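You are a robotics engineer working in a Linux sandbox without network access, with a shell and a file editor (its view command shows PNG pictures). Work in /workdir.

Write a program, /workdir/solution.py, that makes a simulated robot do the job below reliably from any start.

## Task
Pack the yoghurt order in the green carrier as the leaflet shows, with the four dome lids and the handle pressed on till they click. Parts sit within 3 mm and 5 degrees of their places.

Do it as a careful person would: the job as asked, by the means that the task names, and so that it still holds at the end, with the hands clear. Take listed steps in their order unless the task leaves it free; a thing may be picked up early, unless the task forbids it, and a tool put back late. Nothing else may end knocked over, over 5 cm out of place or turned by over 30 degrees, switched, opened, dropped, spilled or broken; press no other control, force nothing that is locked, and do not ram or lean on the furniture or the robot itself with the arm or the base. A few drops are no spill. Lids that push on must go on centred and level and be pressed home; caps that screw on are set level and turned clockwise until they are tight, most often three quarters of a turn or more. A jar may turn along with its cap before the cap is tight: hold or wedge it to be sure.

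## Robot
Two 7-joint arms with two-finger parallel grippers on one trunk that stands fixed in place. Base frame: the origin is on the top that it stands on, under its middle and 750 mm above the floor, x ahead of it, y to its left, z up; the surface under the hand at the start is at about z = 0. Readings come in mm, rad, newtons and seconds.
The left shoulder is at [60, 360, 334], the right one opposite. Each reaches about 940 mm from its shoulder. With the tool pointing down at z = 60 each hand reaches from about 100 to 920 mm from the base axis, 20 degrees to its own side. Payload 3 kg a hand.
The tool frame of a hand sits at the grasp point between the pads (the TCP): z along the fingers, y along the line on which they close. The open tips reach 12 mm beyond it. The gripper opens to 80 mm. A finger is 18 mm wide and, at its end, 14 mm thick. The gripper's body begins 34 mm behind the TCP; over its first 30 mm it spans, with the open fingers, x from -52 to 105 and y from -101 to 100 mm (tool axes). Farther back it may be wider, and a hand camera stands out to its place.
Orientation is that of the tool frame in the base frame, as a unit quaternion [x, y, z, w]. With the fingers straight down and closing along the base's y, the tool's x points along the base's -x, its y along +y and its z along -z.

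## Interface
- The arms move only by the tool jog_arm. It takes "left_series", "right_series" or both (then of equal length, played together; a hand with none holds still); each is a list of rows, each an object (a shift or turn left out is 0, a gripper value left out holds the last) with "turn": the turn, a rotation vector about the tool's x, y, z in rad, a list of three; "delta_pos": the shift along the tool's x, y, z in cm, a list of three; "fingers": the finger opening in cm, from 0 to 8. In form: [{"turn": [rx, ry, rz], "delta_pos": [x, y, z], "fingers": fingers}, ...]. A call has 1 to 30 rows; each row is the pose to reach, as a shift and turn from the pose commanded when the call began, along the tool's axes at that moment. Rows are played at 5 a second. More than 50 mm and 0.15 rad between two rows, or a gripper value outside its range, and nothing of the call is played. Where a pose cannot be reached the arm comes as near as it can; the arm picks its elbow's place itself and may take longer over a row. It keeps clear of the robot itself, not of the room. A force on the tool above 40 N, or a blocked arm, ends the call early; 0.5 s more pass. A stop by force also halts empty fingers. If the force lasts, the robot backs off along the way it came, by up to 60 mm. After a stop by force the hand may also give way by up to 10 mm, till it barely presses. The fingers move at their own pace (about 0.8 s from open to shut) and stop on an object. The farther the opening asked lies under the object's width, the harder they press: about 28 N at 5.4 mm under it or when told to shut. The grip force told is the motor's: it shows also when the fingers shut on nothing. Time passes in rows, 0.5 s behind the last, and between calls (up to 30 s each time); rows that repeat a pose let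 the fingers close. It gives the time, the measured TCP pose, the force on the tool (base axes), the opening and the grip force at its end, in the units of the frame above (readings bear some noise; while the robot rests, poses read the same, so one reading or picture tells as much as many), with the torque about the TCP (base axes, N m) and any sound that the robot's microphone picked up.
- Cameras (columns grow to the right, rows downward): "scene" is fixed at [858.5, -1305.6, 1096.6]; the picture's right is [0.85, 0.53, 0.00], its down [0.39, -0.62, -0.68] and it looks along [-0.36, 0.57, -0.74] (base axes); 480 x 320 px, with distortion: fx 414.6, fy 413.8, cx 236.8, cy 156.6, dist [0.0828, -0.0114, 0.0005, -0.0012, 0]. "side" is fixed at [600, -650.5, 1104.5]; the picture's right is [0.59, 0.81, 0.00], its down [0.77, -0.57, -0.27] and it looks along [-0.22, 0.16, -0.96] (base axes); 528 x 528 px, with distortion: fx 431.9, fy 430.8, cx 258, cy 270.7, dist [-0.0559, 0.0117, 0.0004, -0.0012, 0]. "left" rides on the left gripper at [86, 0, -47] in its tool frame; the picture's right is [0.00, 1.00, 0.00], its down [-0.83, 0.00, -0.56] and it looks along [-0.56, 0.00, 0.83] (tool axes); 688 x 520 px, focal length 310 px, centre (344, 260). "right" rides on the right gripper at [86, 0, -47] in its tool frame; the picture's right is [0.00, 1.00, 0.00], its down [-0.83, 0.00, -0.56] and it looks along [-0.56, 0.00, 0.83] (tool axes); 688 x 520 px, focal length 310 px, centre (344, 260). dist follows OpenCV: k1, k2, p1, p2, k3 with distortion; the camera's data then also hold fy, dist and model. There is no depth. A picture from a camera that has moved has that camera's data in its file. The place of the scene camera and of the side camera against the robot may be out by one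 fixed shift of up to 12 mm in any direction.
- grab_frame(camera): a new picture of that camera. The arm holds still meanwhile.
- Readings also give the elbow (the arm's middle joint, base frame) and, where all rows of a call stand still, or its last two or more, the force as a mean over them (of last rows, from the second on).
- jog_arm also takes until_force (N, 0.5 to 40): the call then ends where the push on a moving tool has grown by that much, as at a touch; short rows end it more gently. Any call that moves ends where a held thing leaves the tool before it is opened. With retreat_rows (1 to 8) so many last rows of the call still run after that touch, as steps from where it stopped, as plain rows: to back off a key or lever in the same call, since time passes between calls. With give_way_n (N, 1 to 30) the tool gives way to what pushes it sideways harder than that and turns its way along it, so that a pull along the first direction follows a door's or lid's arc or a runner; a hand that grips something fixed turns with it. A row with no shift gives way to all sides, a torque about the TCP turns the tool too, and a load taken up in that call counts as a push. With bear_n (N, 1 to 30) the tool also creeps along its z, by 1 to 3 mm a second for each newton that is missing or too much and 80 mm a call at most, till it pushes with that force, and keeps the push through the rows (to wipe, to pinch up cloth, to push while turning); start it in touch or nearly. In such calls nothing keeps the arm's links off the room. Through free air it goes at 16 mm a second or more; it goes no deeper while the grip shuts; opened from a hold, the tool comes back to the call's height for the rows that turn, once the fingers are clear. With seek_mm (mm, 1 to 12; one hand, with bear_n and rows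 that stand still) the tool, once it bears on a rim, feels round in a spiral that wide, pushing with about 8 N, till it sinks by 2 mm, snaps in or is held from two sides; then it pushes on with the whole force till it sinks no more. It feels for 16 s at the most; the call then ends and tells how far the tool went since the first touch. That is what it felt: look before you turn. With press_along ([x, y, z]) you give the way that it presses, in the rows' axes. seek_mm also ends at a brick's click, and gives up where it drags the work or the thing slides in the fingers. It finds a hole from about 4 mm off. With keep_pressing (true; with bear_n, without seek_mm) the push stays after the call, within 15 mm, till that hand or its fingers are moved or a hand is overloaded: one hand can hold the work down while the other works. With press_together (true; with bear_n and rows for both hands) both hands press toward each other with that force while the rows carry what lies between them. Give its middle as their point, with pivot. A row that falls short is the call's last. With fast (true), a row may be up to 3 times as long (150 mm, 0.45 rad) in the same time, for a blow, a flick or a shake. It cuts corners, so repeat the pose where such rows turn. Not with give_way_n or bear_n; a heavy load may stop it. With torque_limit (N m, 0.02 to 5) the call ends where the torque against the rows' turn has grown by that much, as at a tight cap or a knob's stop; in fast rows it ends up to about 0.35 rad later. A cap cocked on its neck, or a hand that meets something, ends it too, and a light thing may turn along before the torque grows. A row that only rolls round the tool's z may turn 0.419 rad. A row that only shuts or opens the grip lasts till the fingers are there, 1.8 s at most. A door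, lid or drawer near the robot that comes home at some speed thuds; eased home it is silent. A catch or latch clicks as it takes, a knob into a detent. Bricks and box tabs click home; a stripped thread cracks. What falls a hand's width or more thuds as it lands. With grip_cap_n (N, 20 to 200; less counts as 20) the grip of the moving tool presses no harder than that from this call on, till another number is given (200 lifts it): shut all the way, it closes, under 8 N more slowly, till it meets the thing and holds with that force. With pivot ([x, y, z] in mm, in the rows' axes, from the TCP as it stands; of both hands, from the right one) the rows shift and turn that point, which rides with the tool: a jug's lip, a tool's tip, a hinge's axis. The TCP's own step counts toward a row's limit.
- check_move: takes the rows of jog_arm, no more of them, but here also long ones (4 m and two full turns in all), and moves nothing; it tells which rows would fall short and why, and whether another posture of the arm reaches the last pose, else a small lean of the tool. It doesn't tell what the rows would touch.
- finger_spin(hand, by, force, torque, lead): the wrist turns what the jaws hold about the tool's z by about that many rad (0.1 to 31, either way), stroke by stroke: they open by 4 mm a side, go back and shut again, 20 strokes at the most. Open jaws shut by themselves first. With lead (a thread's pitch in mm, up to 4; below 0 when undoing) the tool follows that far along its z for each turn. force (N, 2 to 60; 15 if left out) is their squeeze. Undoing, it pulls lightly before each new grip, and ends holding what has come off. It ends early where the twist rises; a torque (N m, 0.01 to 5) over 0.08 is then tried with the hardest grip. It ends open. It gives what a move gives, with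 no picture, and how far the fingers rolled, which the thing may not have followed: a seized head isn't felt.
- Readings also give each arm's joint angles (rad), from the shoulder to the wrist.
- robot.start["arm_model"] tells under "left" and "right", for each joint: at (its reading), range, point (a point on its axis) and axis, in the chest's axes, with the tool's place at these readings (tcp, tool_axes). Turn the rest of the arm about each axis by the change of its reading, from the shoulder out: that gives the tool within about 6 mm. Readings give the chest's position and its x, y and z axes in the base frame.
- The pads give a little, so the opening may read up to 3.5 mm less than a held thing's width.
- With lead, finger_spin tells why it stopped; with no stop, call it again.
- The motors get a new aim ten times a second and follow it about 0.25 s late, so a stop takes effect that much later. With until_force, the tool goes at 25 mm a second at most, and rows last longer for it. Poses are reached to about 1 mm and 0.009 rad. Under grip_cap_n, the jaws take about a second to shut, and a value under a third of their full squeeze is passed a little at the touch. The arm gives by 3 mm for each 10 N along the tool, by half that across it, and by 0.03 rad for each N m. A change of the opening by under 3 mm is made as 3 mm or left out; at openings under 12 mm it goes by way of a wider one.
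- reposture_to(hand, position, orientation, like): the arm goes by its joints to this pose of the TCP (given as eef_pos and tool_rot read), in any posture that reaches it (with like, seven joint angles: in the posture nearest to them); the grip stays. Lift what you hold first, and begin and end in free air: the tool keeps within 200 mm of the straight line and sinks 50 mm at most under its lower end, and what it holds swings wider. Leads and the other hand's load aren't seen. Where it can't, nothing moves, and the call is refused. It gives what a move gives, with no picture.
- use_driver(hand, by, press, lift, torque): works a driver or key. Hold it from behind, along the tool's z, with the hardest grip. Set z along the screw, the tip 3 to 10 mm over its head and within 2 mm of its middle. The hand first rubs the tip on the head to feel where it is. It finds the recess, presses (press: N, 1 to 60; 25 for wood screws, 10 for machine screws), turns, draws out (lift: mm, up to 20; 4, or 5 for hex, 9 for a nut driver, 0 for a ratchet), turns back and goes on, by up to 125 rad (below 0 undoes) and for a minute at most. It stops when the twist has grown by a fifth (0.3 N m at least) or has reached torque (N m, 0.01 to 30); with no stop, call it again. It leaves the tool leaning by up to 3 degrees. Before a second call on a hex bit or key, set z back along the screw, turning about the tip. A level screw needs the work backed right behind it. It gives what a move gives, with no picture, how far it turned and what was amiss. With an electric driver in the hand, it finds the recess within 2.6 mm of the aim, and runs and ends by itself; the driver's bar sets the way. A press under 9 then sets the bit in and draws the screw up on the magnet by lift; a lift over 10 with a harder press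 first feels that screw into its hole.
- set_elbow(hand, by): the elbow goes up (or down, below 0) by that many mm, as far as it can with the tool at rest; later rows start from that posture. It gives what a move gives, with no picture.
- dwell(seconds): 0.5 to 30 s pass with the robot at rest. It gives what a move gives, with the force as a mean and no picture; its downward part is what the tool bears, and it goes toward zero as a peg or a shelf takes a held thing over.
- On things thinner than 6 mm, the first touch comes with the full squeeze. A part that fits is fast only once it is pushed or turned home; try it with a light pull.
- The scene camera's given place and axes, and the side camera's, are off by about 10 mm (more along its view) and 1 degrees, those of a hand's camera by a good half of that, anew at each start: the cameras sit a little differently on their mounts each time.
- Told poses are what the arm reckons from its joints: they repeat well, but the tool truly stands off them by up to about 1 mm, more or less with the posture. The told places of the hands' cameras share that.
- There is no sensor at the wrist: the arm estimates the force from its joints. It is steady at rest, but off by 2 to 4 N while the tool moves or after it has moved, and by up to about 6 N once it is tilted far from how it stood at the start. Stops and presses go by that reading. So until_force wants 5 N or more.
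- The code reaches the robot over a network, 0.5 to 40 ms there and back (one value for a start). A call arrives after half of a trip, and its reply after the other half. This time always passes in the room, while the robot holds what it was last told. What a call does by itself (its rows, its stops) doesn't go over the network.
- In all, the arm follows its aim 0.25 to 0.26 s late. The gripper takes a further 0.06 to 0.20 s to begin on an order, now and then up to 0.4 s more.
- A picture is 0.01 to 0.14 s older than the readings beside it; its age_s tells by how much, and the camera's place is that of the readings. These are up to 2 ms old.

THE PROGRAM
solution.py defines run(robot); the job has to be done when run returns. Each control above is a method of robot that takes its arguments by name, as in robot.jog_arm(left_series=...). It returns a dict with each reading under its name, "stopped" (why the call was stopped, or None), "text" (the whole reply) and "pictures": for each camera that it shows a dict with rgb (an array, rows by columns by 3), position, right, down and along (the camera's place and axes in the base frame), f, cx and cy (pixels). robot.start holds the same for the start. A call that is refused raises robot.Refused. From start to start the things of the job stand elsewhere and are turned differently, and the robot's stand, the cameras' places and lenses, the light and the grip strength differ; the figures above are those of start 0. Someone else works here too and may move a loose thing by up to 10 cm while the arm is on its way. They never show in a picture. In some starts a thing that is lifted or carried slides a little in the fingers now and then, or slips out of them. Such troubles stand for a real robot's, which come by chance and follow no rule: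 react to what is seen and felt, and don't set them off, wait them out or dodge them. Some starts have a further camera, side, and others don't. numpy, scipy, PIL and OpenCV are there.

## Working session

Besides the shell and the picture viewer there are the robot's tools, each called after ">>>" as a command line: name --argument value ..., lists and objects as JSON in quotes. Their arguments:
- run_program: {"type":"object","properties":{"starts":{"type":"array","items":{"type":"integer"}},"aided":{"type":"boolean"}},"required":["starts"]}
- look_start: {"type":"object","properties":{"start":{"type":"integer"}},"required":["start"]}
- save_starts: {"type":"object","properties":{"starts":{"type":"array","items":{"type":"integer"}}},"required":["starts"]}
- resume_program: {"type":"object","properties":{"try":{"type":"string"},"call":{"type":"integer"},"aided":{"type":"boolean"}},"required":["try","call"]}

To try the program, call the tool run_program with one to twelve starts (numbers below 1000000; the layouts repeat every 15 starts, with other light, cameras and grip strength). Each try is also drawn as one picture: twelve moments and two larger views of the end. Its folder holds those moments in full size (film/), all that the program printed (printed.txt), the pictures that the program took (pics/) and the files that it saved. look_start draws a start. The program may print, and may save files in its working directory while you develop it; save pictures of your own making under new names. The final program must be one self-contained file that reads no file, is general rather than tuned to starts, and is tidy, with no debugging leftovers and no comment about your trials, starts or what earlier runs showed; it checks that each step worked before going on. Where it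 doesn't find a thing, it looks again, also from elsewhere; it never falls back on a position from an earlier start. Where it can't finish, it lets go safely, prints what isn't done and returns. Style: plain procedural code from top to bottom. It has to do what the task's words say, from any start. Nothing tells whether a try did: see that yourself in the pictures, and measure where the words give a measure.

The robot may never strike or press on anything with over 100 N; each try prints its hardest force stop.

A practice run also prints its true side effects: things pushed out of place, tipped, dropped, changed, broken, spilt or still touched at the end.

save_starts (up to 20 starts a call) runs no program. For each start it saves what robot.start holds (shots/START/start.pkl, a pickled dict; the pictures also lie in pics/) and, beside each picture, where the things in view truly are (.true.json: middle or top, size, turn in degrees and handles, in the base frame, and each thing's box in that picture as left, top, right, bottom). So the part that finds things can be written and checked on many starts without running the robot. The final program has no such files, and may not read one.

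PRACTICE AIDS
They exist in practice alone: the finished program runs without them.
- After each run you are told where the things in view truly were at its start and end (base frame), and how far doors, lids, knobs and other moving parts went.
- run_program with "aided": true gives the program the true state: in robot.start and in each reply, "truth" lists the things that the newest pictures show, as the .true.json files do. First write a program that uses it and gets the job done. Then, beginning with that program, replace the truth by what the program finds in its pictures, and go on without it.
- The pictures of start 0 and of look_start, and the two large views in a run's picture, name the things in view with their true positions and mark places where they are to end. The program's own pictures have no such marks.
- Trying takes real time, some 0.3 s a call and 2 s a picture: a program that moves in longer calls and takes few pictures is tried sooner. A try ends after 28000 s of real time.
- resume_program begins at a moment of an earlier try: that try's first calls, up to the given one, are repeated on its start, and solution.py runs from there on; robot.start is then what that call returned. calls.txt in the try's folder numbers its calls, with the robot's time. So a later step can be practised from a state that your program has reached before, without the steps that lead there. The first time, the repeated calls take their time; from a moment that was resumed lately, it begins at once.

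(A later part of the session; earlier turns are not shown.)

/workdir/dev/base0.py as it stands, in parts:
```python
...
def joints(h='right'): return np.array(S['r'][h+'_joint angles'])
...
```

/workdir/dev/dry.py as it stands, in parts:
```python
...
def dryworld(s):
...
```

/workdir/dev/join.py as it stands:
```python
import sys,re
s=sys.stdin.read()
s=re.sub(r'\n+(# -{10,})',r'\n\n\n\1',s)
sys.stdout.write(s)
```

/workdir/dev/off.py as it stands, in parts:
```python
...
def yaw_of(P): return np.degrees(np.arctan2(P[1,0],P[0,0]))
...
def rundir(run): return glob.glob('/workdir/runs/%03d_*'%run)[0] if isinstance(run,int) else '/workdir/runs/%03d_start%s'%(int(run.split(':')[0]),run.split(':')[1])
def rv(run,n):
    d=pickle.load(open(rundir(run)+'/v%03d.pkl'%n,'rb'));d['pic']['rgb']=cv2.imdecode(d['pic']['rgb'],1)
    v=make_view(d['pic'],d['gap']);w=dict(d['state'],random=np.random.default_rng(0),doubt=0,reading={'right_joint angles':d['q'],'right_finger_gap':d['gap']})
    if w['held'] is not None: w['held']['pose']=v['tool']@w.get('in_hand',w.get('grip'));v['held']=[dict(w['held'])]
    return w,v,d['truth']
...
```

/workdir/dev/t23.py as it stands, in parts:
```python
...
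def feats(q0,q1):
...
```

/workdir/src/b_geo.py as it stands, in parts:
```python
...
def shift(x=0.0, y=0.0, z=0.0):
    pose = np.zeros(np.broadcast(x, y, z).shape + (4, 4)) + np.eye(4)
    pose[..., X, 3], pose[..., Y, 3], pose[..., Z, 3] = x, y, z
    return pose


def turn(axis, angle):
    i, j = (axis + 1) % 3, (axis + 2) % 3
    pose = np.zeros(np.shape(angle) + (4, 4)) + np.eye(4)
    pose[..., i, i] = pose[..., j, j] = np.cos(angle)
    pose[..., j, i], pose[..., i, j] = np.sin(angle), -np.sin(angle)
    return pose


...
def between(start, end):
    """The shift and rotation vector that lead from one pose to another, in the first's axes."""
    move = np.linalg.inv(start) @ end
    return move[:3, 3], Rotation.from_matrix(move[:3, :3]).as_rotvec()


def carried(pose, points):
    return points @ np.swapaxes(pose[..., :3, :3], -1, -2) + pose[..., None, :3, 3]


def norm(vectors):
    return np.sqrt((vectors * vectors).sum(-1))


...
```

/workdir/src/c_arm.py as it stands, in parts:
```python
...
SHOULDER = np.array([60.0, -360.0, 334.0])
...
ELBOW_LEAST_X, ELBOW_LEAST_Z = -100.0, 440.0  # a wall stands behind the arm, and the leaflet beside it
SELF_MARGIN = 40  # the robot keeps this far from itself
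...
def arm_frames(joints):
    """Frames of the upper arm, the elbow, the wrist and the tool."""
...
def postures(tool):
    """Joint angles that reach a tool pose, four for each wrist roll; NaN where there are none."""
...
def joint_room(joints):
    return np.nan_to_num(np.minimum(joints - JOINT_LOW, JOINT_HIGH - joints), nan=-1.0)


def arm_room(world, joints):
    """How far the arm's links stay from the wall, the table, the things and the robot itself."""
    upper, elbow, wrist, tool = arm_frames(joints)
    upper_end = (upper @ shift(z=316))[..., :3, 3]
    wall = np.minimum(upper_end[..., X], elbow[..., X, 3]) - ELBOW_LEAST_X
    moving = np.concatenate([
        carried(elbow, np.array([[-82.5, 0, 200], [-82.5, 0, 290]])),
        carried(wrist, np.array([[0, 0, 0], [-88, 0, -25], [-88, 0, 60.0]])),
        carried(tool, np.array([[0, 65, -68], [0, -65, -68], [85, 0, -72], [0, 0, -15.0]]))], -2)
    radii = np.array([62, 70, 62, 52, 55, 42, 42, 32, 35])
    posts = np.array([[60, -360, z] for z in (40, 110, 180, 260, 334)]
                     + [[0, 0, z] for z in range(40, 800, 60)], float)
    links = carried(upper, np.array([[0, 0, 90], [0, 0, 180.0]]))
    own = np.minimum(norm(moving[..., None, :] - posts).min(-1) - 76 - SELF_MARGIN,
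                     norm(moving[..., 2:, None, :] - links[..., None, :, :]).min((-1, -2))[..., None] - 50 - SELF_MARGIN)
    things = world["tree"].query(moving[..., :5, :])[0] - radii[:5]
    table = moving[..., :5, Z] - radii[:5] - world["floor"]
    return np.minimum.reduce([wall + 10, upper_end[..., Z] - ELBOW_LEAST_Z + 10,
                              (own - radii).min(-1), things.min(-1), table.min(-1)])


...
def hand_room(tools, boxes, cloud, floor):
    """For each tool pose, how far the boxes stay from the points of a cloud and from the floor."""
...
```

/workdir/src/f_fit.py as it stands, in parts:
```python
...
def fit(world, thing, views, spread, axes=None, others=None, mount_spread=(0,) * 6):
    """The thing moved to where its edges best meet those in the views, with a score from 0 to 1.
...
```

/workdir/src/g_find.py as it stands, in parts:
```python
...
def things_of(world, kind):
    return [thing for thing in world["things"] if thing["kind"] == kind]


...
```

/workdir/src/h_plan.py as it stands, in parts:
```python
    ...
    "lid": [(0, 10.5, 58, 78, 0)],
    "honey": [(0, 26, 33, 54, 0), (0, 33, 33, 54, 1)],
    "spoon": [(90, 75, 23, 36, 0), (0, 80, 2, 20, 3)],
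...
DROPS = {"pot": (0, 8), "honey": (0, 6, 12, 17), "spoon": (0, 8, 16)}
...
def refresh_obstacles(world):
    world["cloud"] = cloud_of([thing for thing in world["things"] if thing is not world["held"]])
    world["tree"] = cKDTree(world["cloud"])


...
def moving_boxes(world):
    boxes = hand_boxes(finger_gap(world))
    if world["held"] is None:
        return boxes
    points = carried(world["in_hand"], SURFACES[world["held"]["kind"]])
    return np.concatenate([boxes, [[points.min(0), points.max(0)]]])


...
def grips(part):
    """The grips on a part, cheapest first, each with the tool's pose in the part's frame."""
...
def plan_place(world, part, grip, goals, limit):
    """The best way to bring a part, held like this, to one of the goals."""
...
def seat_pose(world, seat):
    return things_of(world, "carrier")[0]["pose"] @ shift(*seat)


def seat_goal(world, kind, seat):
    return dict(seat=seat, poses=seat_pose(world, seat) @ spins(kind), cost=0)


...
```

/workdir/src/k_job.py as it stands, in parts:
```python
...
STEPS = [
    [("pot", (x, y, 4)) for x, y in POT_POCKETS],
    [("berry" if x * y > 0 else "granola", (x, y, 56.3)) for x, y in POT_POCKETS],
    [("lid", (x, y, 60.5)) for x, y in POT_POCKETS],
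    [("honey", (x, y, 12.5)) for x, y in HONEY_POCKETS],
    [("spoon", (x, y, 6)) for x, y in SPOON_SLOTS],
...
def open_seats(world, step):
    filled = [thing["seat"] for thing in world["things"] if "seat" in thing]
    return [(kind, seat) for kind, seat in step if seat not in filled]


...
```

View /workdir/pics/m.png

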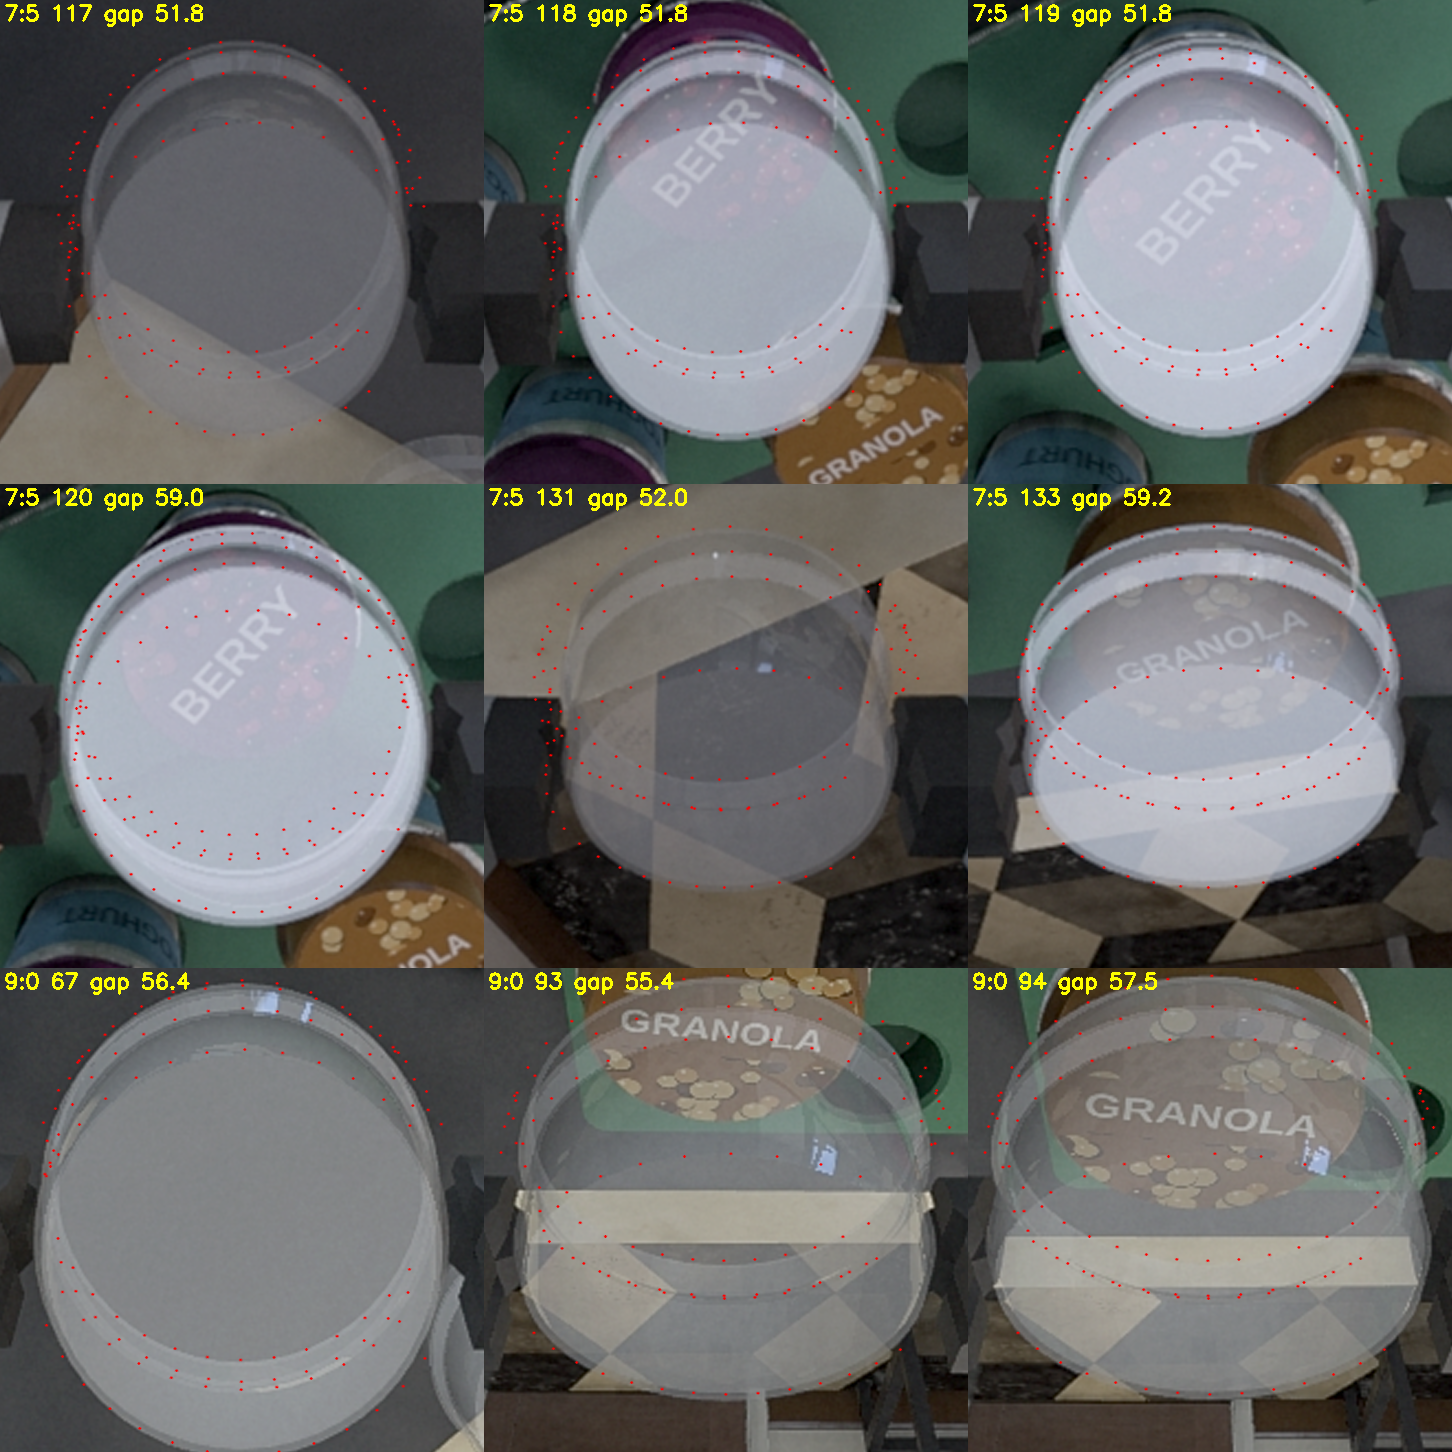

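```bash
cd /workdir; cat > dev/t29.py <<'E'
exec(open('dev/off.py').read())
for run,n0,ns in (('7:5',117,(117,118,119)),('7:5',125,(125,126,127)),('7:5',131,(131,132,133)),('7:5',137,(137,138,139)),('9:0',78,(78,79,80)),('9:0',92,(92,93,94))):
  w0,v0,_=rv(run,n0);inh=np.linalg.inv(v0['tool'])@w0['held']['pose']
  for n in ns:
    w,v,_=rv(run,n);bare=[dict(v,held=[])];res=[]
    for sx in (1,1.03):
      for sy in np.arange(.84,1.01,.02):
        S=np.diag([sx,sy,1,1.]);P=v['tool']@inh
        # part frame with y along closing line
        R=P[:3,:3].T@v['tool'][:3,Y];a=np.arctan2(R[1],R[0])-np.pi/2;P=P@turn(Z,a)
        s=fit(w,dict(kind='lid',pose=P@S),bare,[2,.4,2,.7,3,.7],v['tool'][:3,:3],[])
        Q=s['pose']@np.linalg.inv(S);res.append((s['score'],sx,sy,*(v['tool'][:3,:3].T@(Q-P)[:3,3]),np.degrees(between(P,Q)[1][1])))
    res.sort(reverse=True);print(run,n,w['reading']['right_finger_gap'],np.array(res[0]),np.array(res[1]))
E
OMP_NUM_THREADS=1 python3 dev/t29.py
```

```text
7:5 117 51.8 [ 0.43  1.03  0.88 -0.68  0.16  0.08  0.85] [ 0.43  1.03  0.9  -1.85  0.29  1.    0.31]
7:5 118 51.8 [ 0.53  1.    0.86  1.53  0.05 -1.51  0.41] [ 0.52  1.03  0.88 -0.54  0.15 -0.04  0.99]
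7:5 119 51.8 [ 0.55  1.    0.86  1.51  0.1  -1.51  0.36] [ 0.55  1.03  0.88 -0.51  0.18 -0.07  0.98]
7:5 125 51.0 [ 0.55  1.    0.86  1.83  0.04 -0.1   0.25] [ 0.53  1.03  0.88 -0.02  0.17  1.27  0.82]
7:5 126 51.0 [ 0.59  1.    0.86  1.94  0.06 -0.19  0.34] [0.56 1.03 0.88 0.09 0.15 1.17 0.86]
7:5 127 54.5 [ 0.55  1.    0.94  2.32 -0.   -0.11  0.58] [0.54 1.03 0.96 0.79 0.09 1.   1.58]
7:5 131 52.0 [ 0.35  1.    0.86  0.46 -0.06 -0.88 -0.14] [ 0.33  1.03  0.86 -0.08 -0.06 -0.54  0.88]
7:5 132 52.0 [ 0.51  1.03  0.88 -1.37  0.05  0.18 -0.21] [ 0.51  1.    0.86  0.52 -0.04 -1.05 -0.35]
7:5 133 59.2 [ 0.5   1.    0.98  1.07 -0.07 -0.6   0.15] [ 0.49  1.03  1.   -0.64  0.01  0.55  0.4 ]
7:5 137 52.5 [ 0.28  1.    0.86  0.92  0.01 -2.36  0.17] [ 0.26  1.03  0.88 -0.81 -0.02 -1.18  0.51]
7:5 138 52.5 [ 0.49  1.03  0.88 -1.08  0.06 -0.39  1.2 ] [ 0.49  1.    0.86  1.05 -0.03 -2.49  0.22]
7:5 139 54.8 [ 0.51  1.    0.92  1.69 -0.01 -2.69  0.67] [ 0.51  1.03  0.92  1.35 -0.01 -2.54  1.92]
9:0 78 55.1 [ 0.39  1.    0.92  0.95 -0.33 -1.7   1.13] [ 0.39  1.03  0.94 -1.81 -0.38  0.62  1.58]
9:0 79 55.1 [ 0.47  1.03  0.92  0.02 -0.35 -1.13  2.37] [ 0.46  1.    0.92  0.97 -0.29 -1.67  1.03]
9:0 80 55.1 [ 0.49  1.03  0.92 -0.01 -0.34 -1.13  2.43] [ 0.48  1.    0.9   1.58 -0.39 -2.1   1.46]
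9:0 92 55.4 [ 0.36  1.    0.9   0.83 -0.31 -1.04 -0.  ] [ 0.35  1.03  0.92 -0.7  -0.26 -0.06  0.49]
9:0 93 55.4 [ 0.39  1.    0.9   0.93 -0.28 -1.21  0.  ] [ 0.39  1.    0.92 -0.09 -0.26 -0.52 -0.65]
9:0 94 57.5 [ 0.44  1.    0.96  0.39 -0.25 -0.63 -0.43] [ 0.43  1.03  0.98 -1.3  -0.24  1.03  0.76]
```

```bash
cd /workdir; cat > dev/t30.py <<'E'
exec(open('dev/t23.py').read().split("if __name__")[0])
import re
for run in ('9:0','9:5'):
  prev=None
  for l in open(rundir(run)+'/log.txt'):
    if 'REFUSED' in l:
        A=[np.array([float(x) for x in re.findall(r'-?\d+\.\d*',s)]) for s in re.findall(r'\[([-\d\., ]+)\]',l.split('REFUSED')[1])]
        q0=A[0];k=int(np.argmin([norm(a-q0) for a in A[1:]]));k=k+1 if norm(A[1+k]-q0)<.2 and k+2<len(A) else 0
        print(run,feats(q0,A[1+k]),feats(q0,q0)[:3:2],q0,A[1+k])
for q in ([-1.3, -1.1, 1.7, 2.9, 1.4, 0.9, 0.7],[-2. , -1. , 1.3, 2.8, 1.1, 1.6, -0.1],[0.8, 0.2, -1.4, 2.8, -2.7, -0.4, -1. ],[-0.6, -0.2, 0. , 2.9, -0. , 0.6, -0.1]): print(feats(np.array(q),np.array(q)))
for o in O:
  if 'refused' in o: print(str(o['refused'])[:200]);break
print(set(str(o['refused'])[:300] for o in O if 'refused' in o))
E
OMP_NUM_THREADS=1 python3 dev/t30.py | sed 's/  */ /g' | awk 'NR%2==0 || NR>44'
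```

```text
9:0 [148.81 1. 202.37 3. 21.56 0. -0.4 0.18] [148.81 220.49] [ 1. 0. -1.3 2.7 -1.1 0.1 -1.2] [ 1.2 0.3 -1.6 2.6 -2. -0.4 -1. ]
9:0 [146.37 3. 169.39 3. 48.74 0. -0.5 0.08] [148.81 220.49] [ 1. 0. -1.3 2.7 -1.1 0.1 -1.2] [ 1.5 0.1 -2.1 2.6 -2.7 -0.5 -0.8]
9:0 [146.25 3. 173.72 3. 21.77 2.05 -0.4 0.18] [148.81 220.49] [ 1. 0. -1.3 2.7 -1.1 0.1 -1.2] [ 1.2 0.2 -1.8 2.7 -2.1 -0.4 -1.1]
9:0 [199.73 0. 216.66 3. 105.85 0.99 -0.5 0.08] [199.73 267.78] [ 0.5 0.2 0.1 2.5 -0. 0.4 1.2] [ 1. 0.4 -1.4 2.5 -2.1 -0.5 -0.4]
9:0 [148.81 1. 200.49 3. 102.67 0. -0.2 0.34] [199.73 267.78] [ 0.5 0.2 0.1 2.5 -0. 0.4 1.2] [ 1.1 -0. -1.6 2.7 -1.8 -0.2 -1.3]
9:0 [199.73 0. 224.87 3. 85.39 0. -0.4 0.18] [199.73 267.78] [ 0.5 0.2 0.1 2.5 -0. 0.4 1.2] [ 1. 0.3 -1.2 2.5 -2. -0.4 -0. ]
9:5 [108.04 7. 196.46 2. 49.13 19.19 1.2 0.24] [120.83 196.46] [ 1.1 1. -1.6 2.8 1. 1.2 -1. ] [ 0.5 0.1 -1.2 2.6 0.1 1.4 0. ]
9:5 [ 63.07 1. 148.76 2. 0.62 0.01 1.1 0.04] [ 92.22 172.46] [ 1. -0.8 -1.2 2.9 -1.3 1.1 -0.8] [ 1. -1. -1.2 3. -1.3 1.2 -0.9]
9:5 [ 92.22 1. 172.46 2. 0.59 0. 0.9 0.14] [ 92.22 172.46] [ 1.2 -0.8 -1.4 2.9 -1.3 0.9 -0.8] [ 1.2 -0.8 -1.5 2.9 -1.4 1. -0.7]
9:5 [ 92.22 1. 172.46 2. 4.06 0. 1. 0.14] [ 92.22 172.46] [ 1. -0.9 -1.1 2.9 -1.2 1.2 -0.8] [ 1.2 -0.8 -1.5 2.9 -1.4 1. -0.7]
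9:5 [ 92.22 1. 172.46 2. 1.58 0. 1. 0.14] [120.83 196.46] [ 1.2 -0.8 -1.4 2.8 -1.2 1. -0.8] [ 1.2 -0.8 -1.5 2.9 -1.4 1. -0.7]
9:5 [ 92.22 1. 172.46 2. 3.95 0. 1. 0.14] [120.83 196.46] [ 1.2 -0.7 -1.3 2.8 -1.1 1. -0.7] [ 1.2 -0.8 -1.5 2.9 -1.4 1. -0.7]
9:5 [ 92.22 1. 172.46 2. 2.71 0. 0.9 0.14] [120.83 196.46] [ 1.2 -0.7 -1.2 2.8 -1.1 1. -0.6] [ 1.2 -0.7 -1.3 2.9 -1.4 0.9 -0.5]
9:5 [ 92.22 1. 172.46 2. 15.77 0. 1.1 0.14] [148.81 220.49] [ 1.1 -0.8 -1. 2.7 -1. 1.4 -0.7] [ 1.3 -0.8 -1.5 2.9 -1.5 1.1 -0.5]
9:5 [ 92.22 1. 172.46 2. 6.06 0. 1.1 0.14] [120.83 196.46] [ 1.1 -0.7 -1.2 2.8 -1.1 1.2 -0.7] [ 1.3 -0.8 -1.5 2.9 -1.5 1.1 -0.5]
9:5 [ 92.22 1. 172.46 2. 3.16 0. 1.1 0.14] [120.83 196.46] [ 1.2 -0.7 -1.3 2.8 -1.2 1.1 -0.7] [ 1.3 -0.8 -1.5 2.9 -1.5 1.1 -0.5]
9:5 [ 92.22 1. 172.46 2. 2.63 0. 1. 0.14] [ 92.22 172.46] [ 1.1 -0.7 -1.2 2.9 -1.3 1. -0.8] [ 1.3 -0.8 -1.5 2.9 -1.5 1.1 -0.5]
9:5 [ 92.22 1. 172.46 2. 2.63 0. 1. 0.14] [ 92.22 172.46] [ 1.1 -0.7 -1.2 2.9 -1.3 1. -0.8] [ 1.3 -0.8 -1.5 2.9 -1.5 1.1 -0.5]
9:5 [ 92.22 1. 172.46 2. 9.63 0. 1.1 0.14] [120.83 196.46] [ 1.4 -0.5 -1.2 2.8 -1.2 1.1 -0.3] [ 1.3 -0.8 -1.5 2.9 -1.5 1.1 -0.5]
9:5 [ 92.22 1. 172.46 2. 3.24 0. 1.1 0.14] [ 92.22 172.46] [ 1. -0.8 -1.1 2.9 -1.2 1.1 -0.5] [ 1.1 -0.9 -1.4 2.9 -1.4 1.1 -0.5]
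9:5 [ 92.22 1. 172.46 2. 0.35 0. 1. 0.14] [ 92.22 172.46] [ 1.1 -0.8 -1.4 2.9 -1.2 1. -0.7] [ 1.2 -0.8 -1.5 2.9 -1.4 1. -0.7]
9:5 [ 92.22 1. 172.46 2. 0.47 0. 0.9 0.14] [ 92.22 172.46] [ 1.1 -0.8 -1.3 2.9 -1.2 0.9 -0.8] [ 1. -0.9 -1.3 2.9 -1.2 1. -0.9]
9:5 [ 92.22 1. 172.46 2. 0.59 0. 0.9 0.14] [ 92.22 172.46] [ 1.1 -0.8 -1.3 2.9 -1.2 0.9 -0.8] [ 1.2 -0.8 -1.5 2.9 -1.4 1. -0.7]
9:5 [ 92.22 1. 172.46 2. 1.23 0. 0.9 0.14] [ 92.22 172.46] [ 0.9 -0.8 -1.3 2.9 -1.1 0.9 -0.9] [ 1.2 -0.8 -1.5 2.9 -1.4 1. -0.7]
9:5 [ 92.22 1. 172.46 2. 3.47 0. 1. 0.14] [120.83 196.46] [ 1. -0.8 -1.2 2.8 -1.1 1. -0.7] [ 1.2 -0.8 -1.5 2.9 -1.4 1. -0.7]
9:5 [ 92.22 1. 172.46 2. 3.47 0. 1. 0.14] [120.83 196.46] [ 1. -0.8 -1.2 2.8 -1.1 1. -0.7] [ 1.2 -0.8 -1.5 2.9 -1.4 1. -0.7]
9:5 [ 92.22 1. 172.46 2. 3.85 0. 1. 0.14] [ 92.22 172.46] [ 1. -0.8 -1.1 2.9 -1. 1.1 -0.9] [ 1.2 -0.8 -1.5 2.9 -1.4 1. -0.7]
9:5 [ 92.22 1. 172.46 2. 5.14 0. 1. 0.14] [120.83 196.46] [ 1.1 -0.9 -1.2 2.8 -1.1 1.2 -0.8] [ 1.2 -0.8 -1.5 2.9 -1.4 1. -0.7]
[ 92.22 1. 172.46 2. 0. 0. 0.9 0.14]
[120.83 1. 196.46 2. 0. 0. 1.6 0.24]
[ 65.37 6. 122.33 3. 0. 0. -0.4 0.16]
[ 92.22 1. 172.46 2. 0. 0. 0.6 0.14]
it found no way there; nothing moved
{'it found no way there; nothing moved'}
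```

```bash
cd /workdir; cat > dev/t31.py <<'E'
exec(open('dev/dry.py').read().split("if __name__")[0])
for s in map(int,sys.argv[1:]):
    w=dryworld(s);c=things_of(w,'carrier')[0]
    for t in w['things']:
        if t['kind'] in ('pot','berry','granola','lid'):
            st=[s for k,s in open_seats(w,sum(STEPS,[])) if k==t['kind']][0];t.update(seat=st,pose=c['pose']@shift(*st))
    refresh_obstacles(w)
    kind,seat=min(STEPS[3],key=lambda a:norm((c['pose']@np.r_[a[1],1])[:2]-SHOULDER[:2]))
    part=dict(kind='honey',pose=shift(500,-900,8));res=[]
    for g in grips(part):
        for d in (0,6,12,17):
            DROPS['honey']=(d,)
            p=plan_place(w,part,g,[seat_goal(w,kind,seat)],40)
            if p: res.append((p['cost']-d/5,np.degrees(np.arctan2(g['pose'][Z,X],-g['pose'][Z,Z])),d,g['pose'][Z,3],p['joints']))
    res.sort(key=lambda r:r[0]+r[2]/10)
    print(s,'r %.0f'%norm(seat_pose(w,seat)[:2,3]-SHOULDER[:2]),'yaw %.0f'%yaw_of(c['pose']),' | '.join('%.1f l%.0f d%d z%.0f q4 %.2f q5 %.1f q6 %.1f'%(*r[:4],*r[4][3:6]) for r in res[:3]),flush=True)
E
(OMP_NUM_THREADS=1 python3 dev/t31.py 0 1 2 3 4 5 6 7 > /tmp/a.txt &  OMP_NUM_THREADS=1 python3 dev/t31.py 8 9 10 11 12 13 14 > /tmp/b.txt; wait); cat /tmp/a.txt /tmp/b.txt
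```

```text
0 r 222 yaw -0 5.5 l30 d17 z48 q4 2.86 q5 0.9 q6 1.3 | 7.9 l-0 d0 z45 q4 2.77 q5 -2.7 q6 -0.4 | 7.5 l-0 d6 z38 q4 2.77 q5 -2.6 q6 -0.4
1 r 298 yaw 94 2.3 l20 d17 z47 q4 2.82 q5 -0.1 q6 0.8 | 2.5 l-20 d17 z47 q4 2.82 q5 -0.1 q6 0.8 | 4.3 l40 d0 z48 q4 2.86 q5 -0.9 q6 0.9
2 r 210 yaw 160 6.2 l30 d17 z48 q4 2.86 q5 1.1 q6 1.6 | 8.2 l-0 d0 z45 q4 2.81 q5 -2.7 q6 -0.4 | 7.8 l-0 d6 z38 q4 2.81 q5 -2.6 q6 -0.4
3 r 197 yaw 176 9.3 l-0 d0 z45 q4 2.85 q5 2.7 q6 -0.4 | 9.3 l-0 d6 z45 q4 2.85 q5 2.7 q6 -0.4 | 9.5 l-0 d6 z38 q4 2.85 q5 2.7 q6 -0.4
4 r 264 yaw 90 2.0 l50 d17 z48 q4 2.80 q5 -0.8 q6 1.1 | 3.3 l50 d12 z48 q4 2.80 q5 -0.8 q6 1.1 | 2.9 l30 d17 z48 q4 2.80 q5 0.2 q6 0.9
5 r 313 yaw 90 3.0 l40 d0 z48 q4 2.86 q5 -1.1 q6 0.8 | 3.2 l30 d0 z48 q4 2.86 q5 -1.4 q6 1.1 | 2.8 l40 d6 z48 q4 2.86 q5 -1.1 q6 0.8
6 r 300 yaw 176 0.4 l20 d12 z47 q4 2.81 q5 -0.1 q6 0.8 | 0.4 l20 d17 z47 q4 2.81 q5 -0.1 q6 0.8 | 1.1 l-20 d12 z47 q4 2.81 q5 -0.1 q6 0.8
7 r 296 yaw 92 3.2 l40 d0 z48 q4 2.87 q5 -1.0 q6 0.9 | 1.8 l40 d17 z48 q4 2.80 q5 -0.7 q6 0.9 | 3.5 l30 d0 z48 q4 2.86 q5 -1.4 q6 1.3
8 r 248 yaw 90 2.4 l50 d17 z48 q4 2.84 q5 -0.7 q6 1.1 | 3.5 l60 d12 z47 q4 2.59 q5 -0.4 q6 1.4 | 3.1 l60 d17 z47 q4 2.59 q5 -0.4 q6 1.4
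9 r 261 yaw 90 2.0 l50 d17 z48 q4 2.80 q5 -0.7 q6 1.1 | 3.2 l50 d12 z48 q4 2.80 q5 -0.7 q6 1.1 | 2.9 l30 d17 z48 q4 2.81 q5 0.1 q6 0.9
10 r 249 yaw 170 2.8 l30 d17 z48 q4 2.84 q5 -0.1 q6 0.9 | 3.4 l20 d12 z47 q4 2.86 q5 1.1 q6 1.3 | 3.4 l20 d17 z47 q4 2.86 q5 1.1 q6 1.3
11 r 303 yaw 90 3.3 l40 d0 z41 q4 2.86 q5 -1.0 q6 0.8 | 3.4 l40 d0 z48 q4 2.86 q5 -1.1 q6 0.9 | 3.4 l30 d0 z48 q4 2.86 q5 -1.4 q6 1.3
12 r 313 yaw 90 3.2 l40 d0 z48 q4 2.86 q5 -1.1 q6 0.8 | 3.3 l30 d0 z48 q4 2.86 q5 -1.4 q6 1.2 | 3.5 l30 d0 z41 q4 2.90 q5 -1.1 q6 0.6
13 r 258 yaw 90 2.6 l50 d17 z48 q4 2.82 q5 -0.7 q6 1.1 | 3.0 l30 d17 z48 q4 2.82 q5 0.1 q6 0.9 | 3.3 l40 d17 z48 q4 2.77 q5 -0.4 q6 1.0
14 r 306 yaw 111 3.4 l60 d0 z47 q4 2.84 q5 -1.3 q6 1.2 | 3.6 l50 d0 z48 q4 2.89 q5 -1.3 q6 0.9 | 3.6 l50 d0 z41 q4 2.79 q5 -1.1 q6 1.0
```

```bash
cd /workdir; cat dev/build.sh; cat > dev/t32.py <<'E'
exec(open('dev/off.py').read())
w,v,_=rv('9:5',119);refresh_obstacles(w)
p=plan_place(w,w['held'],dict(w['grip'],pose=np.linalg.inv(w['in_hand'])),[seat_goal(w,'honey',(101,0,12.5))],40)
q=p['joints'];print(q.round(3).tolist(),p['cost'],arm_room(w,q),hand_room(arm_frames(q)[3],moving_boxes(w),w['cloud'],8))
for f in arm_frames(q): print(f[:3,3])
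print([(t['kind'],t['pose'][:2,3].round()) for t in w['things'] if t['kind'] in ('leaflet','carrier','rack')])
E
OMP_NUM_THREADS=1 python3 dev/t32.py
```

```text
cd /workdir
if [ "$1" = final ]; then cat src/[a-y]_*.py | grep -v '^ *trace(' | python3 dev/join.py > solution.py
else cat src/[a-y]_*.py dev/wrap.py $1 > solution.py; fi
python3 -m py_compile solution.py
[1.173, -0.819, -1.515, 2.873, -1.419, 0.999, -0.669] 3.782940037470073 60.033882173150204 10.258446666468902
[  60. -360.  334.]
[  47.85 -601.84  553.15]
[ 316.07 -430.93  322.7 ]
[ 370.62 -398.83  106.86]
[('carrier', array([ 371., -500.])), ('leaflet', array([ 127., -669.])), ('rack', array([ 291., -211.]))]
```

```bash
cd /workdir; cat > dev/x2.py <<'E'

def run(robot):
    np.set_printoptions(precision=2,suppress=True)
    home=np.array(robot.start['right_joint angles']);print('home',home)
    def go(q):
        tool=arm_frames(q)[3]
        try:
            r=robot.reposture_to(hand="right", position=list(tool[:3, 3]), like=list(q),orientation=list(Rotation.from_matrix(tool[:3, :3]).as_quat()))
            return 'ok%.2f'%norm(np.array(r['right_joint angles'])-q)
        except robot.Refused as e: return 'NO:'+str(e)[:12]
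    G=np.array([1.173, -0.819, -1.515, 2.873, -1.419, 0.999, -0.669]);T=arm_frames(G)[3]
    for dz in (0,15,40,90):
        out=[]
        for d in (-.3,-.12,0,.12,.3):
            J=postures(shift(z=dz)@T);J=J[joint_room(J).min(-1)>.02];J=J[np.abs(J[:,6]-G[6]-d)<.03]
            if not len(J): continue
            q=J[np.argmin(norm(J-G))];r=go(q);out.append('%s %s'%(r,q[:6].round(1)))
            if r[:2]=='ok': go(home)
        print(dz,' | '.join(out))
E
sh dev/build.sh dev/x2.py
```

```text
(no output)
```

>>> resume_program --try "009_start5" --call 372 --aided true

```text
start 5: the program ran to its end; ended at 585 s after 18 calls; force stops 0; side effects: honey1 is still touched; picture: runs/010_start5/film.png
truly, at the start (base frame, mm): pot carrier middle [370.0, -500.0, 25.0], turned 90.0 degrees; yoghurt pot middle [233.0, -564.0, 38.0], turned -69.0 degrees; granola tub middle [420.0, -300.0, 19.0], turned 90.0 degrees; birch spoon middle [320.0, -285.0, 62.0], turned 90.0 degrees; yoghurt pot middle [288.0, -821.0, 38.0], turned 101.0 degrees; berry tub middle [494.0, -245.0, 19.0], turned 170.0 degrees; birch spoon middle [320.0, -235.0, 62.0], turned 90.0 degrees; yoghurt pot middle [534.0, -500.0, 38.0], turned 71.0 degrees; granola tub middle [508.0, -56.0, 17.0], turned 148.0 degrees; birch spoon middle [320.0, -185.0, 62.0], turned 90.0 degrees; yoghurt pot middle [376.0, -779.0, 38.0], turned 85.0 degrees; berry tub middle [520.0, -402.0, 19.0], turned -43.0 degrees; birch spoon middle [320.0, -135.0, 62.0], turned 90.0 degrees; honey portion middle [390.0, -69.0, 31.0], turned -67.0 degrees; honey portion middle [501.0, -143.0, 31.0], turned 178.0 degrees; dome lid middle [515.0, -657.0, 20.0], turned -62.0 degrees
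truly, at the end (base frame, mm): pot carrier middle [371.0, -500.0, 25.0], turned 90.0 degrees; yoghurt pot middle [416.0, -544.0, 42.0], turned -63.0 degrees; granola tub middle [325.0, -544.0, 75.0], turned 32.0 degrees; birch spoon middle [320.0, -285.0, 62.0], turned 90.0 degrees; yoghurt pot middle [415.0, -455.0, 42.0], turned 125.0 degrees; berry tub middle [416.0, -544.0, 75.0], turned 73.0 degrees; birch spoon middle [320.0, -235.0, 62.0], turned 90.0 degrees; yoghurt pot middle [325.0, -545.0, 42.0], turned 53.0 degrees; granola tub middle [415.0, -455.0, 75.0], turned 85.0 degrees; birch spoon middle [320.0, -185.0, 62.0], turned 90.0 degrees; yoghurt pot middle [326.0, -455.0, 42.0], turned 110.0 degrees; berry tub middle [326.0, -455.0, 75.0], turned -52.0 degrees; birch spoon middle [320.0, -135.0, 62.0], turned 90.0 degrees; honey portion middle [390.0, -69.0, 31.0], turned -67.0 degrees; honey portion middle [387.0, -389.0, 123.0], turned -104.0 degrees; dome lid middle [325.0, -545.0, 80.0], turned -58.0 degrees
home [ 1.17 -0.77 -1.38  2.82 -1.2   1.02 -0.81]
0 ok0.06 [ 0.7 -0.2 -0.9  2.9 -0.9  0.4] | NO:it found no  [ 1.1 -0.4 -1.3  2.9 -1.2  0.6] | NO:it found no  [ 1.2 -0.8 -1.5  2.9 -1.4  1. ]
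15 ok0.05 [ 0.7 -0.3 -0.9  2.9 -0.9  0.5] | NO:it found no  [ 1.  -0.5 -1.3  2.9 -1.2  0.7] | NO:it found no  [ 1.2 -1.1 -1.5  2.9 -1.5  1.3]
40 ok0.07 [ 0.7 -0.5 -0.9  2.9 -0.9  0.7] | ok0.05 [ 1.  -0.7 -1.2  2.9 -1.2  1. ]
90 ok0.07 [ 0.7 -0.7 -0.9  2.9 -0.9  1. ] | ok0.11 [ 1.  -1.1 -1.2  2.9 -1.2  1.3] | ok0.15 [ 1.2 -1.6 -1.3  2.8 -1.4  1.8]
```

```bash
cd /workdir; python3 - <<'E'
import re
def sub(f,a,b):
    s=open('src/'+f).read();assert s.count(a)==1,(f,a,s.count(a));open('src/'+f,'w').write(s.replace(a,b))
sub('c_arm.py','''    links = carried(upper, np.array([[0, 0, 90], [0, 0, 180.0]]))
''','''    housing = carried(shift(*SHOULDER) @ turn(Z, joints[..., 0]), np.array([[0, 75, 0], [0, -75, 0.0]]))
    links = np.concatenate([carried(upper, np.array([[0, 0, 90], [0, 0, 180.0]])), housing], -2)
''')
sub('c_arm.py','''    own = np.minimum(norm(moving[..., None, :] - posts).min(-1) - 76 - SELF_MARGIN,
                     norm(moving[..., 2:, None, :] - links[..., None, :, :]).min((-1, -2))[..., None] - 50 - SELF_MARGIN)
''','''    to_links = norm(moving[..., None, :] - links[..., None, :, :]) - 50
    to_links[..., :2, :2] = np.inf
    own = np.minimum(norm(moving[..., None, :] - posts).min(-1) - 76, to_links.min(-1)) - SELF_MARGIN
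''')
E
cat > dev/t33.py <<'E'
exec(open('dev/off.py').read())
w=dict(floor=-100,tree=cKDTree([[0,0,9999]]))
G=np.array([1.173, -0.819, -1.515, 2.873, -1.419, 0.999, -0.669]);T=arm_frames(G)[3]
ELBOW_LEAST_X=-999;ELBOW_LEAST_Z=0
for dz in (0,15,40,90):
        out=[]
        for d in (-.3,-.12,0,.12,.3):
            J=postures(shift(z=dz)@T);J=J[joint_room(J).min(-1)>.02];J=J[np.abs(J[:,6]-G[6]-d)<.03]
            if not len(J): continue
            q=J[np.argmin(norm(J-G))];out.append('%.0f %s'%(arm_room(w,q),q[:4]))
        print(dz,' | '.join(out))
print(arm_room(w,np.array([[-1.3, -1.1, 1.7, 2.87, 1.4, 0.9, 0.7],[ 1.17,-0.77,-1.38,2.82,-1.2,1.02,-0.81],[-.6,-.2,0,2.9,0,.6,0],[-.6,-.2,0,2.98,0,.6,0]])))
E
python3 dev/t33.py; sed -i 's/for d in (0,6,12,17):/for d in (0,12,17,21):/; s/r\[0\]+r\[2\]\/10/r[0]+r[2]\/10+3*(abs(r[4][4])>1.7)/; s/z%.0f q4 %.2f q5 %.1f q6 %.1f.%(\*r\[:4\],\*r\[4\]\[3:6\])/z%.0f q3 %.1f q4 %.2f q5 %.1f q6 %.1f'"'"'%(*r[:4],*r[4][2:6])/' dev/t31.py; OMP_NUM_THREADS=1 python3 dev/t31.py 0 2 3
```

```text
0 14 [ 0.7  -0.2  -0.93  2.94] | 8 [ 1.05 -0.39 -1.34  2.9 ] | 14 [ 1.17 -0.82 -1.51  2.87]
15 14 [ 0.68 -0.3  -0.92  2.94] | 9 [ 1.   -0.53 -1.29  2.9 ] | 14 [ 1.15 -1.09 -1.49  2.87]
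40 16 [ 0.69 -0.46 -0.92  2.94] | 11 [ 0.98 -0.74 -1.25  2.9 ]
90 25 [ 0.74 -0.73 -0.91  2.91] | 24 [ 1.   -1.06 -1.16  2.87] | 28 [ 1.22 -1.62 -1.29  2.84]
[15.79 31.44 52.22 28.94]
0 r 222 yaw -0 4.7 l30 d21 z48 q3 -1.5 q4 2.85 q5 -1.0 q6 1.4 | 5.6 l40 d21 z48 q3 -0.0 q4 2.83 q5 -0.2 q6 1.1 | 6.3 l30 d17 z48 q3 -1.5 q4 2.85 q5 -1.0 q6 1.4
2 r 210 yaw 160 4.9 l30 d21 z48 q3 1.6 q4 2.86 q5 1.1 q6 1.6 | 6.1 l40 d21 z48 q3 0.1 q4 2.85 q5 0.1 q6 1.1 | 6.6 l30 d17 z48 q3 1.6 q4 2.86 q5 1.1 q6 1.6
3 r 197 yaw 176 9.1 l40 d21 z48 q3 -1.5 q4 2.85 q5 -0.9 q6 1.5 | 12.3 l-10 d12 z39 q3 -1.2 q4 2.74 q5 -2.8 q6 -0.5 | 12.1 l-10 d17 z39 q3 -1.2 q4 2.74 q5 -2.8 q6 -0.5
```

```bash
cd /workdir; cat > dev/p.py <<'E'
def sub(f,a,b):
    s=open('/workdir/src/'+f).read();assert s.count(a)==1,(f,a,s.count(a));open('/workdir/src/'+f,'w').write(s.replace(a,b))
def cut(f,a,z,b):
    s=open('/workdir/src/'+f).read();assert s.count(a)==1,(f,a,s.count(a));i=s.index(a);j=s.index(z,i+1) if z else len(s);open('/workdir/src/'+f,'w').write(s[:i]+b+s[j:])
E
python3 - <<'E'
exec(open('/workdir/dev/p.py').read())
sub('c_arm.py','[[0, 75, 0], [0, -75, 0.0]]','[[0, 88, 0], [0, -88, 0.0]]')
sub('h_plan.py','(0, 33, 33, 54, 1)','(0, 35, 33, 54, 1)')
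E
sed -i 's/for d in (0,12,17,21):/for d in (12,17,21):/' dev/t31.py; (OMP_NUM_THREADS=1 python3 dev/t31.py 0 2 3 4 > /tmp/a.txt &  OMP_NUM_THREADS=1 python3 dev/t31.py 5 8 10 14 > /tmp/b.txt; wait); cat /tmp/a.txt /tmp/b.txt
```

```text
0 r 222 yaw -0 4.7 l30 d21 z50 q3 -0.4 q4 2.94 q5 -0.3 q6 0.9 | 5.7 l30 d17 z50 q3 -0.2 q4 2.94 q5 -0.3 q6 0.9 | 5.5 l40 d21 z50 q3 -0.1 q4 2.83 q5 -0.2 q6 1.1
2 r 210 yaw 160 6.0 l40 d21 z50 q3 0.1 q4 2.85 q5 0.1 q6 1.1 | 6.5 l30 d21 z50 q3 -0.1 q4 2.96 q5 0.1 q6 0.9 | 7.5 l30 d17 z50 q3 -0.1 q4 2.96 q5 0.1 q6 0.9
3 r 197 yaw 176 8.3 l50 d21 z50 q3 -1.5 q4 2.78 q5 1.1 q6 2.0 | 9.1 l40 d21 z50 q3 -0.3 q4 2.92 q5 -0.3 q6 1.1 | 13.4 l40 d17 z50 q3 0.5 q4 2.98 q5 0.6 q6 1.1
4 r 264 yaw 90 0.8 l30 d21 z50 q3 -0.0 q4 2.79 q5 -0.0 q6 1.0 | 1.4 l-30 d21 z50 q3 -0.2 q4 2.79 q5 -0.0 q6 1.0 | 2.0 l30 d17 z50 q3 0.2 q4 2.80 q5 0.2 q6 0.9
5 r 313 yaw 90 0.4 l20 d21 z49 q3 0.2 q4 2.76 q5 -0.0 q6 0.8 | 0.5 l-20 d21 z49 q3 -0.1 q4 2.76 q5 -0.1 q6 0.8 | 1.3 l20 d17 z49 q3 0.2 q4 2.76 q5 -0.0 q6 0.8
8 r 248 yaw 90 1.3 l30 d21 z50 q3 0.1 q4 2.84 q5 0.0 q6 0.9 | 1.5 l-30 d21 z50 q3 -0.1 q4 2.84 q5 0.0 q6 0.9 | 2.8 l50 d12 z50 q3 0.4 q4 2.84 q5 -0.7 q6 1.1
10 r 249 yaw 170 0.9 l30 d21 z50 q3 -0.2 q4 2.84 q5 -0.1 q6 0.9 | 3.0 l30 d17 z50 q3 -0.2 q4 2.84 q5 -0.1 q6 0.9 | 3.4 l-30 d21 z50 q3 0.0 q4 2.84 q5 -0.1 q6 0.9
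14 r 306 yaw 111 0.4 l20 d21 z49 q3 -0.0 q4 2.79 q5 -0.1 q6 0.8 | 0.7 l-20 d21 z49 q3 -0.2 q4 2.79 q5 -0.2 q6 0.8 | 1.3 l20 d17 z49 q3 -0.0 q4 2.79 q5 -0.1 q6 0.8
```

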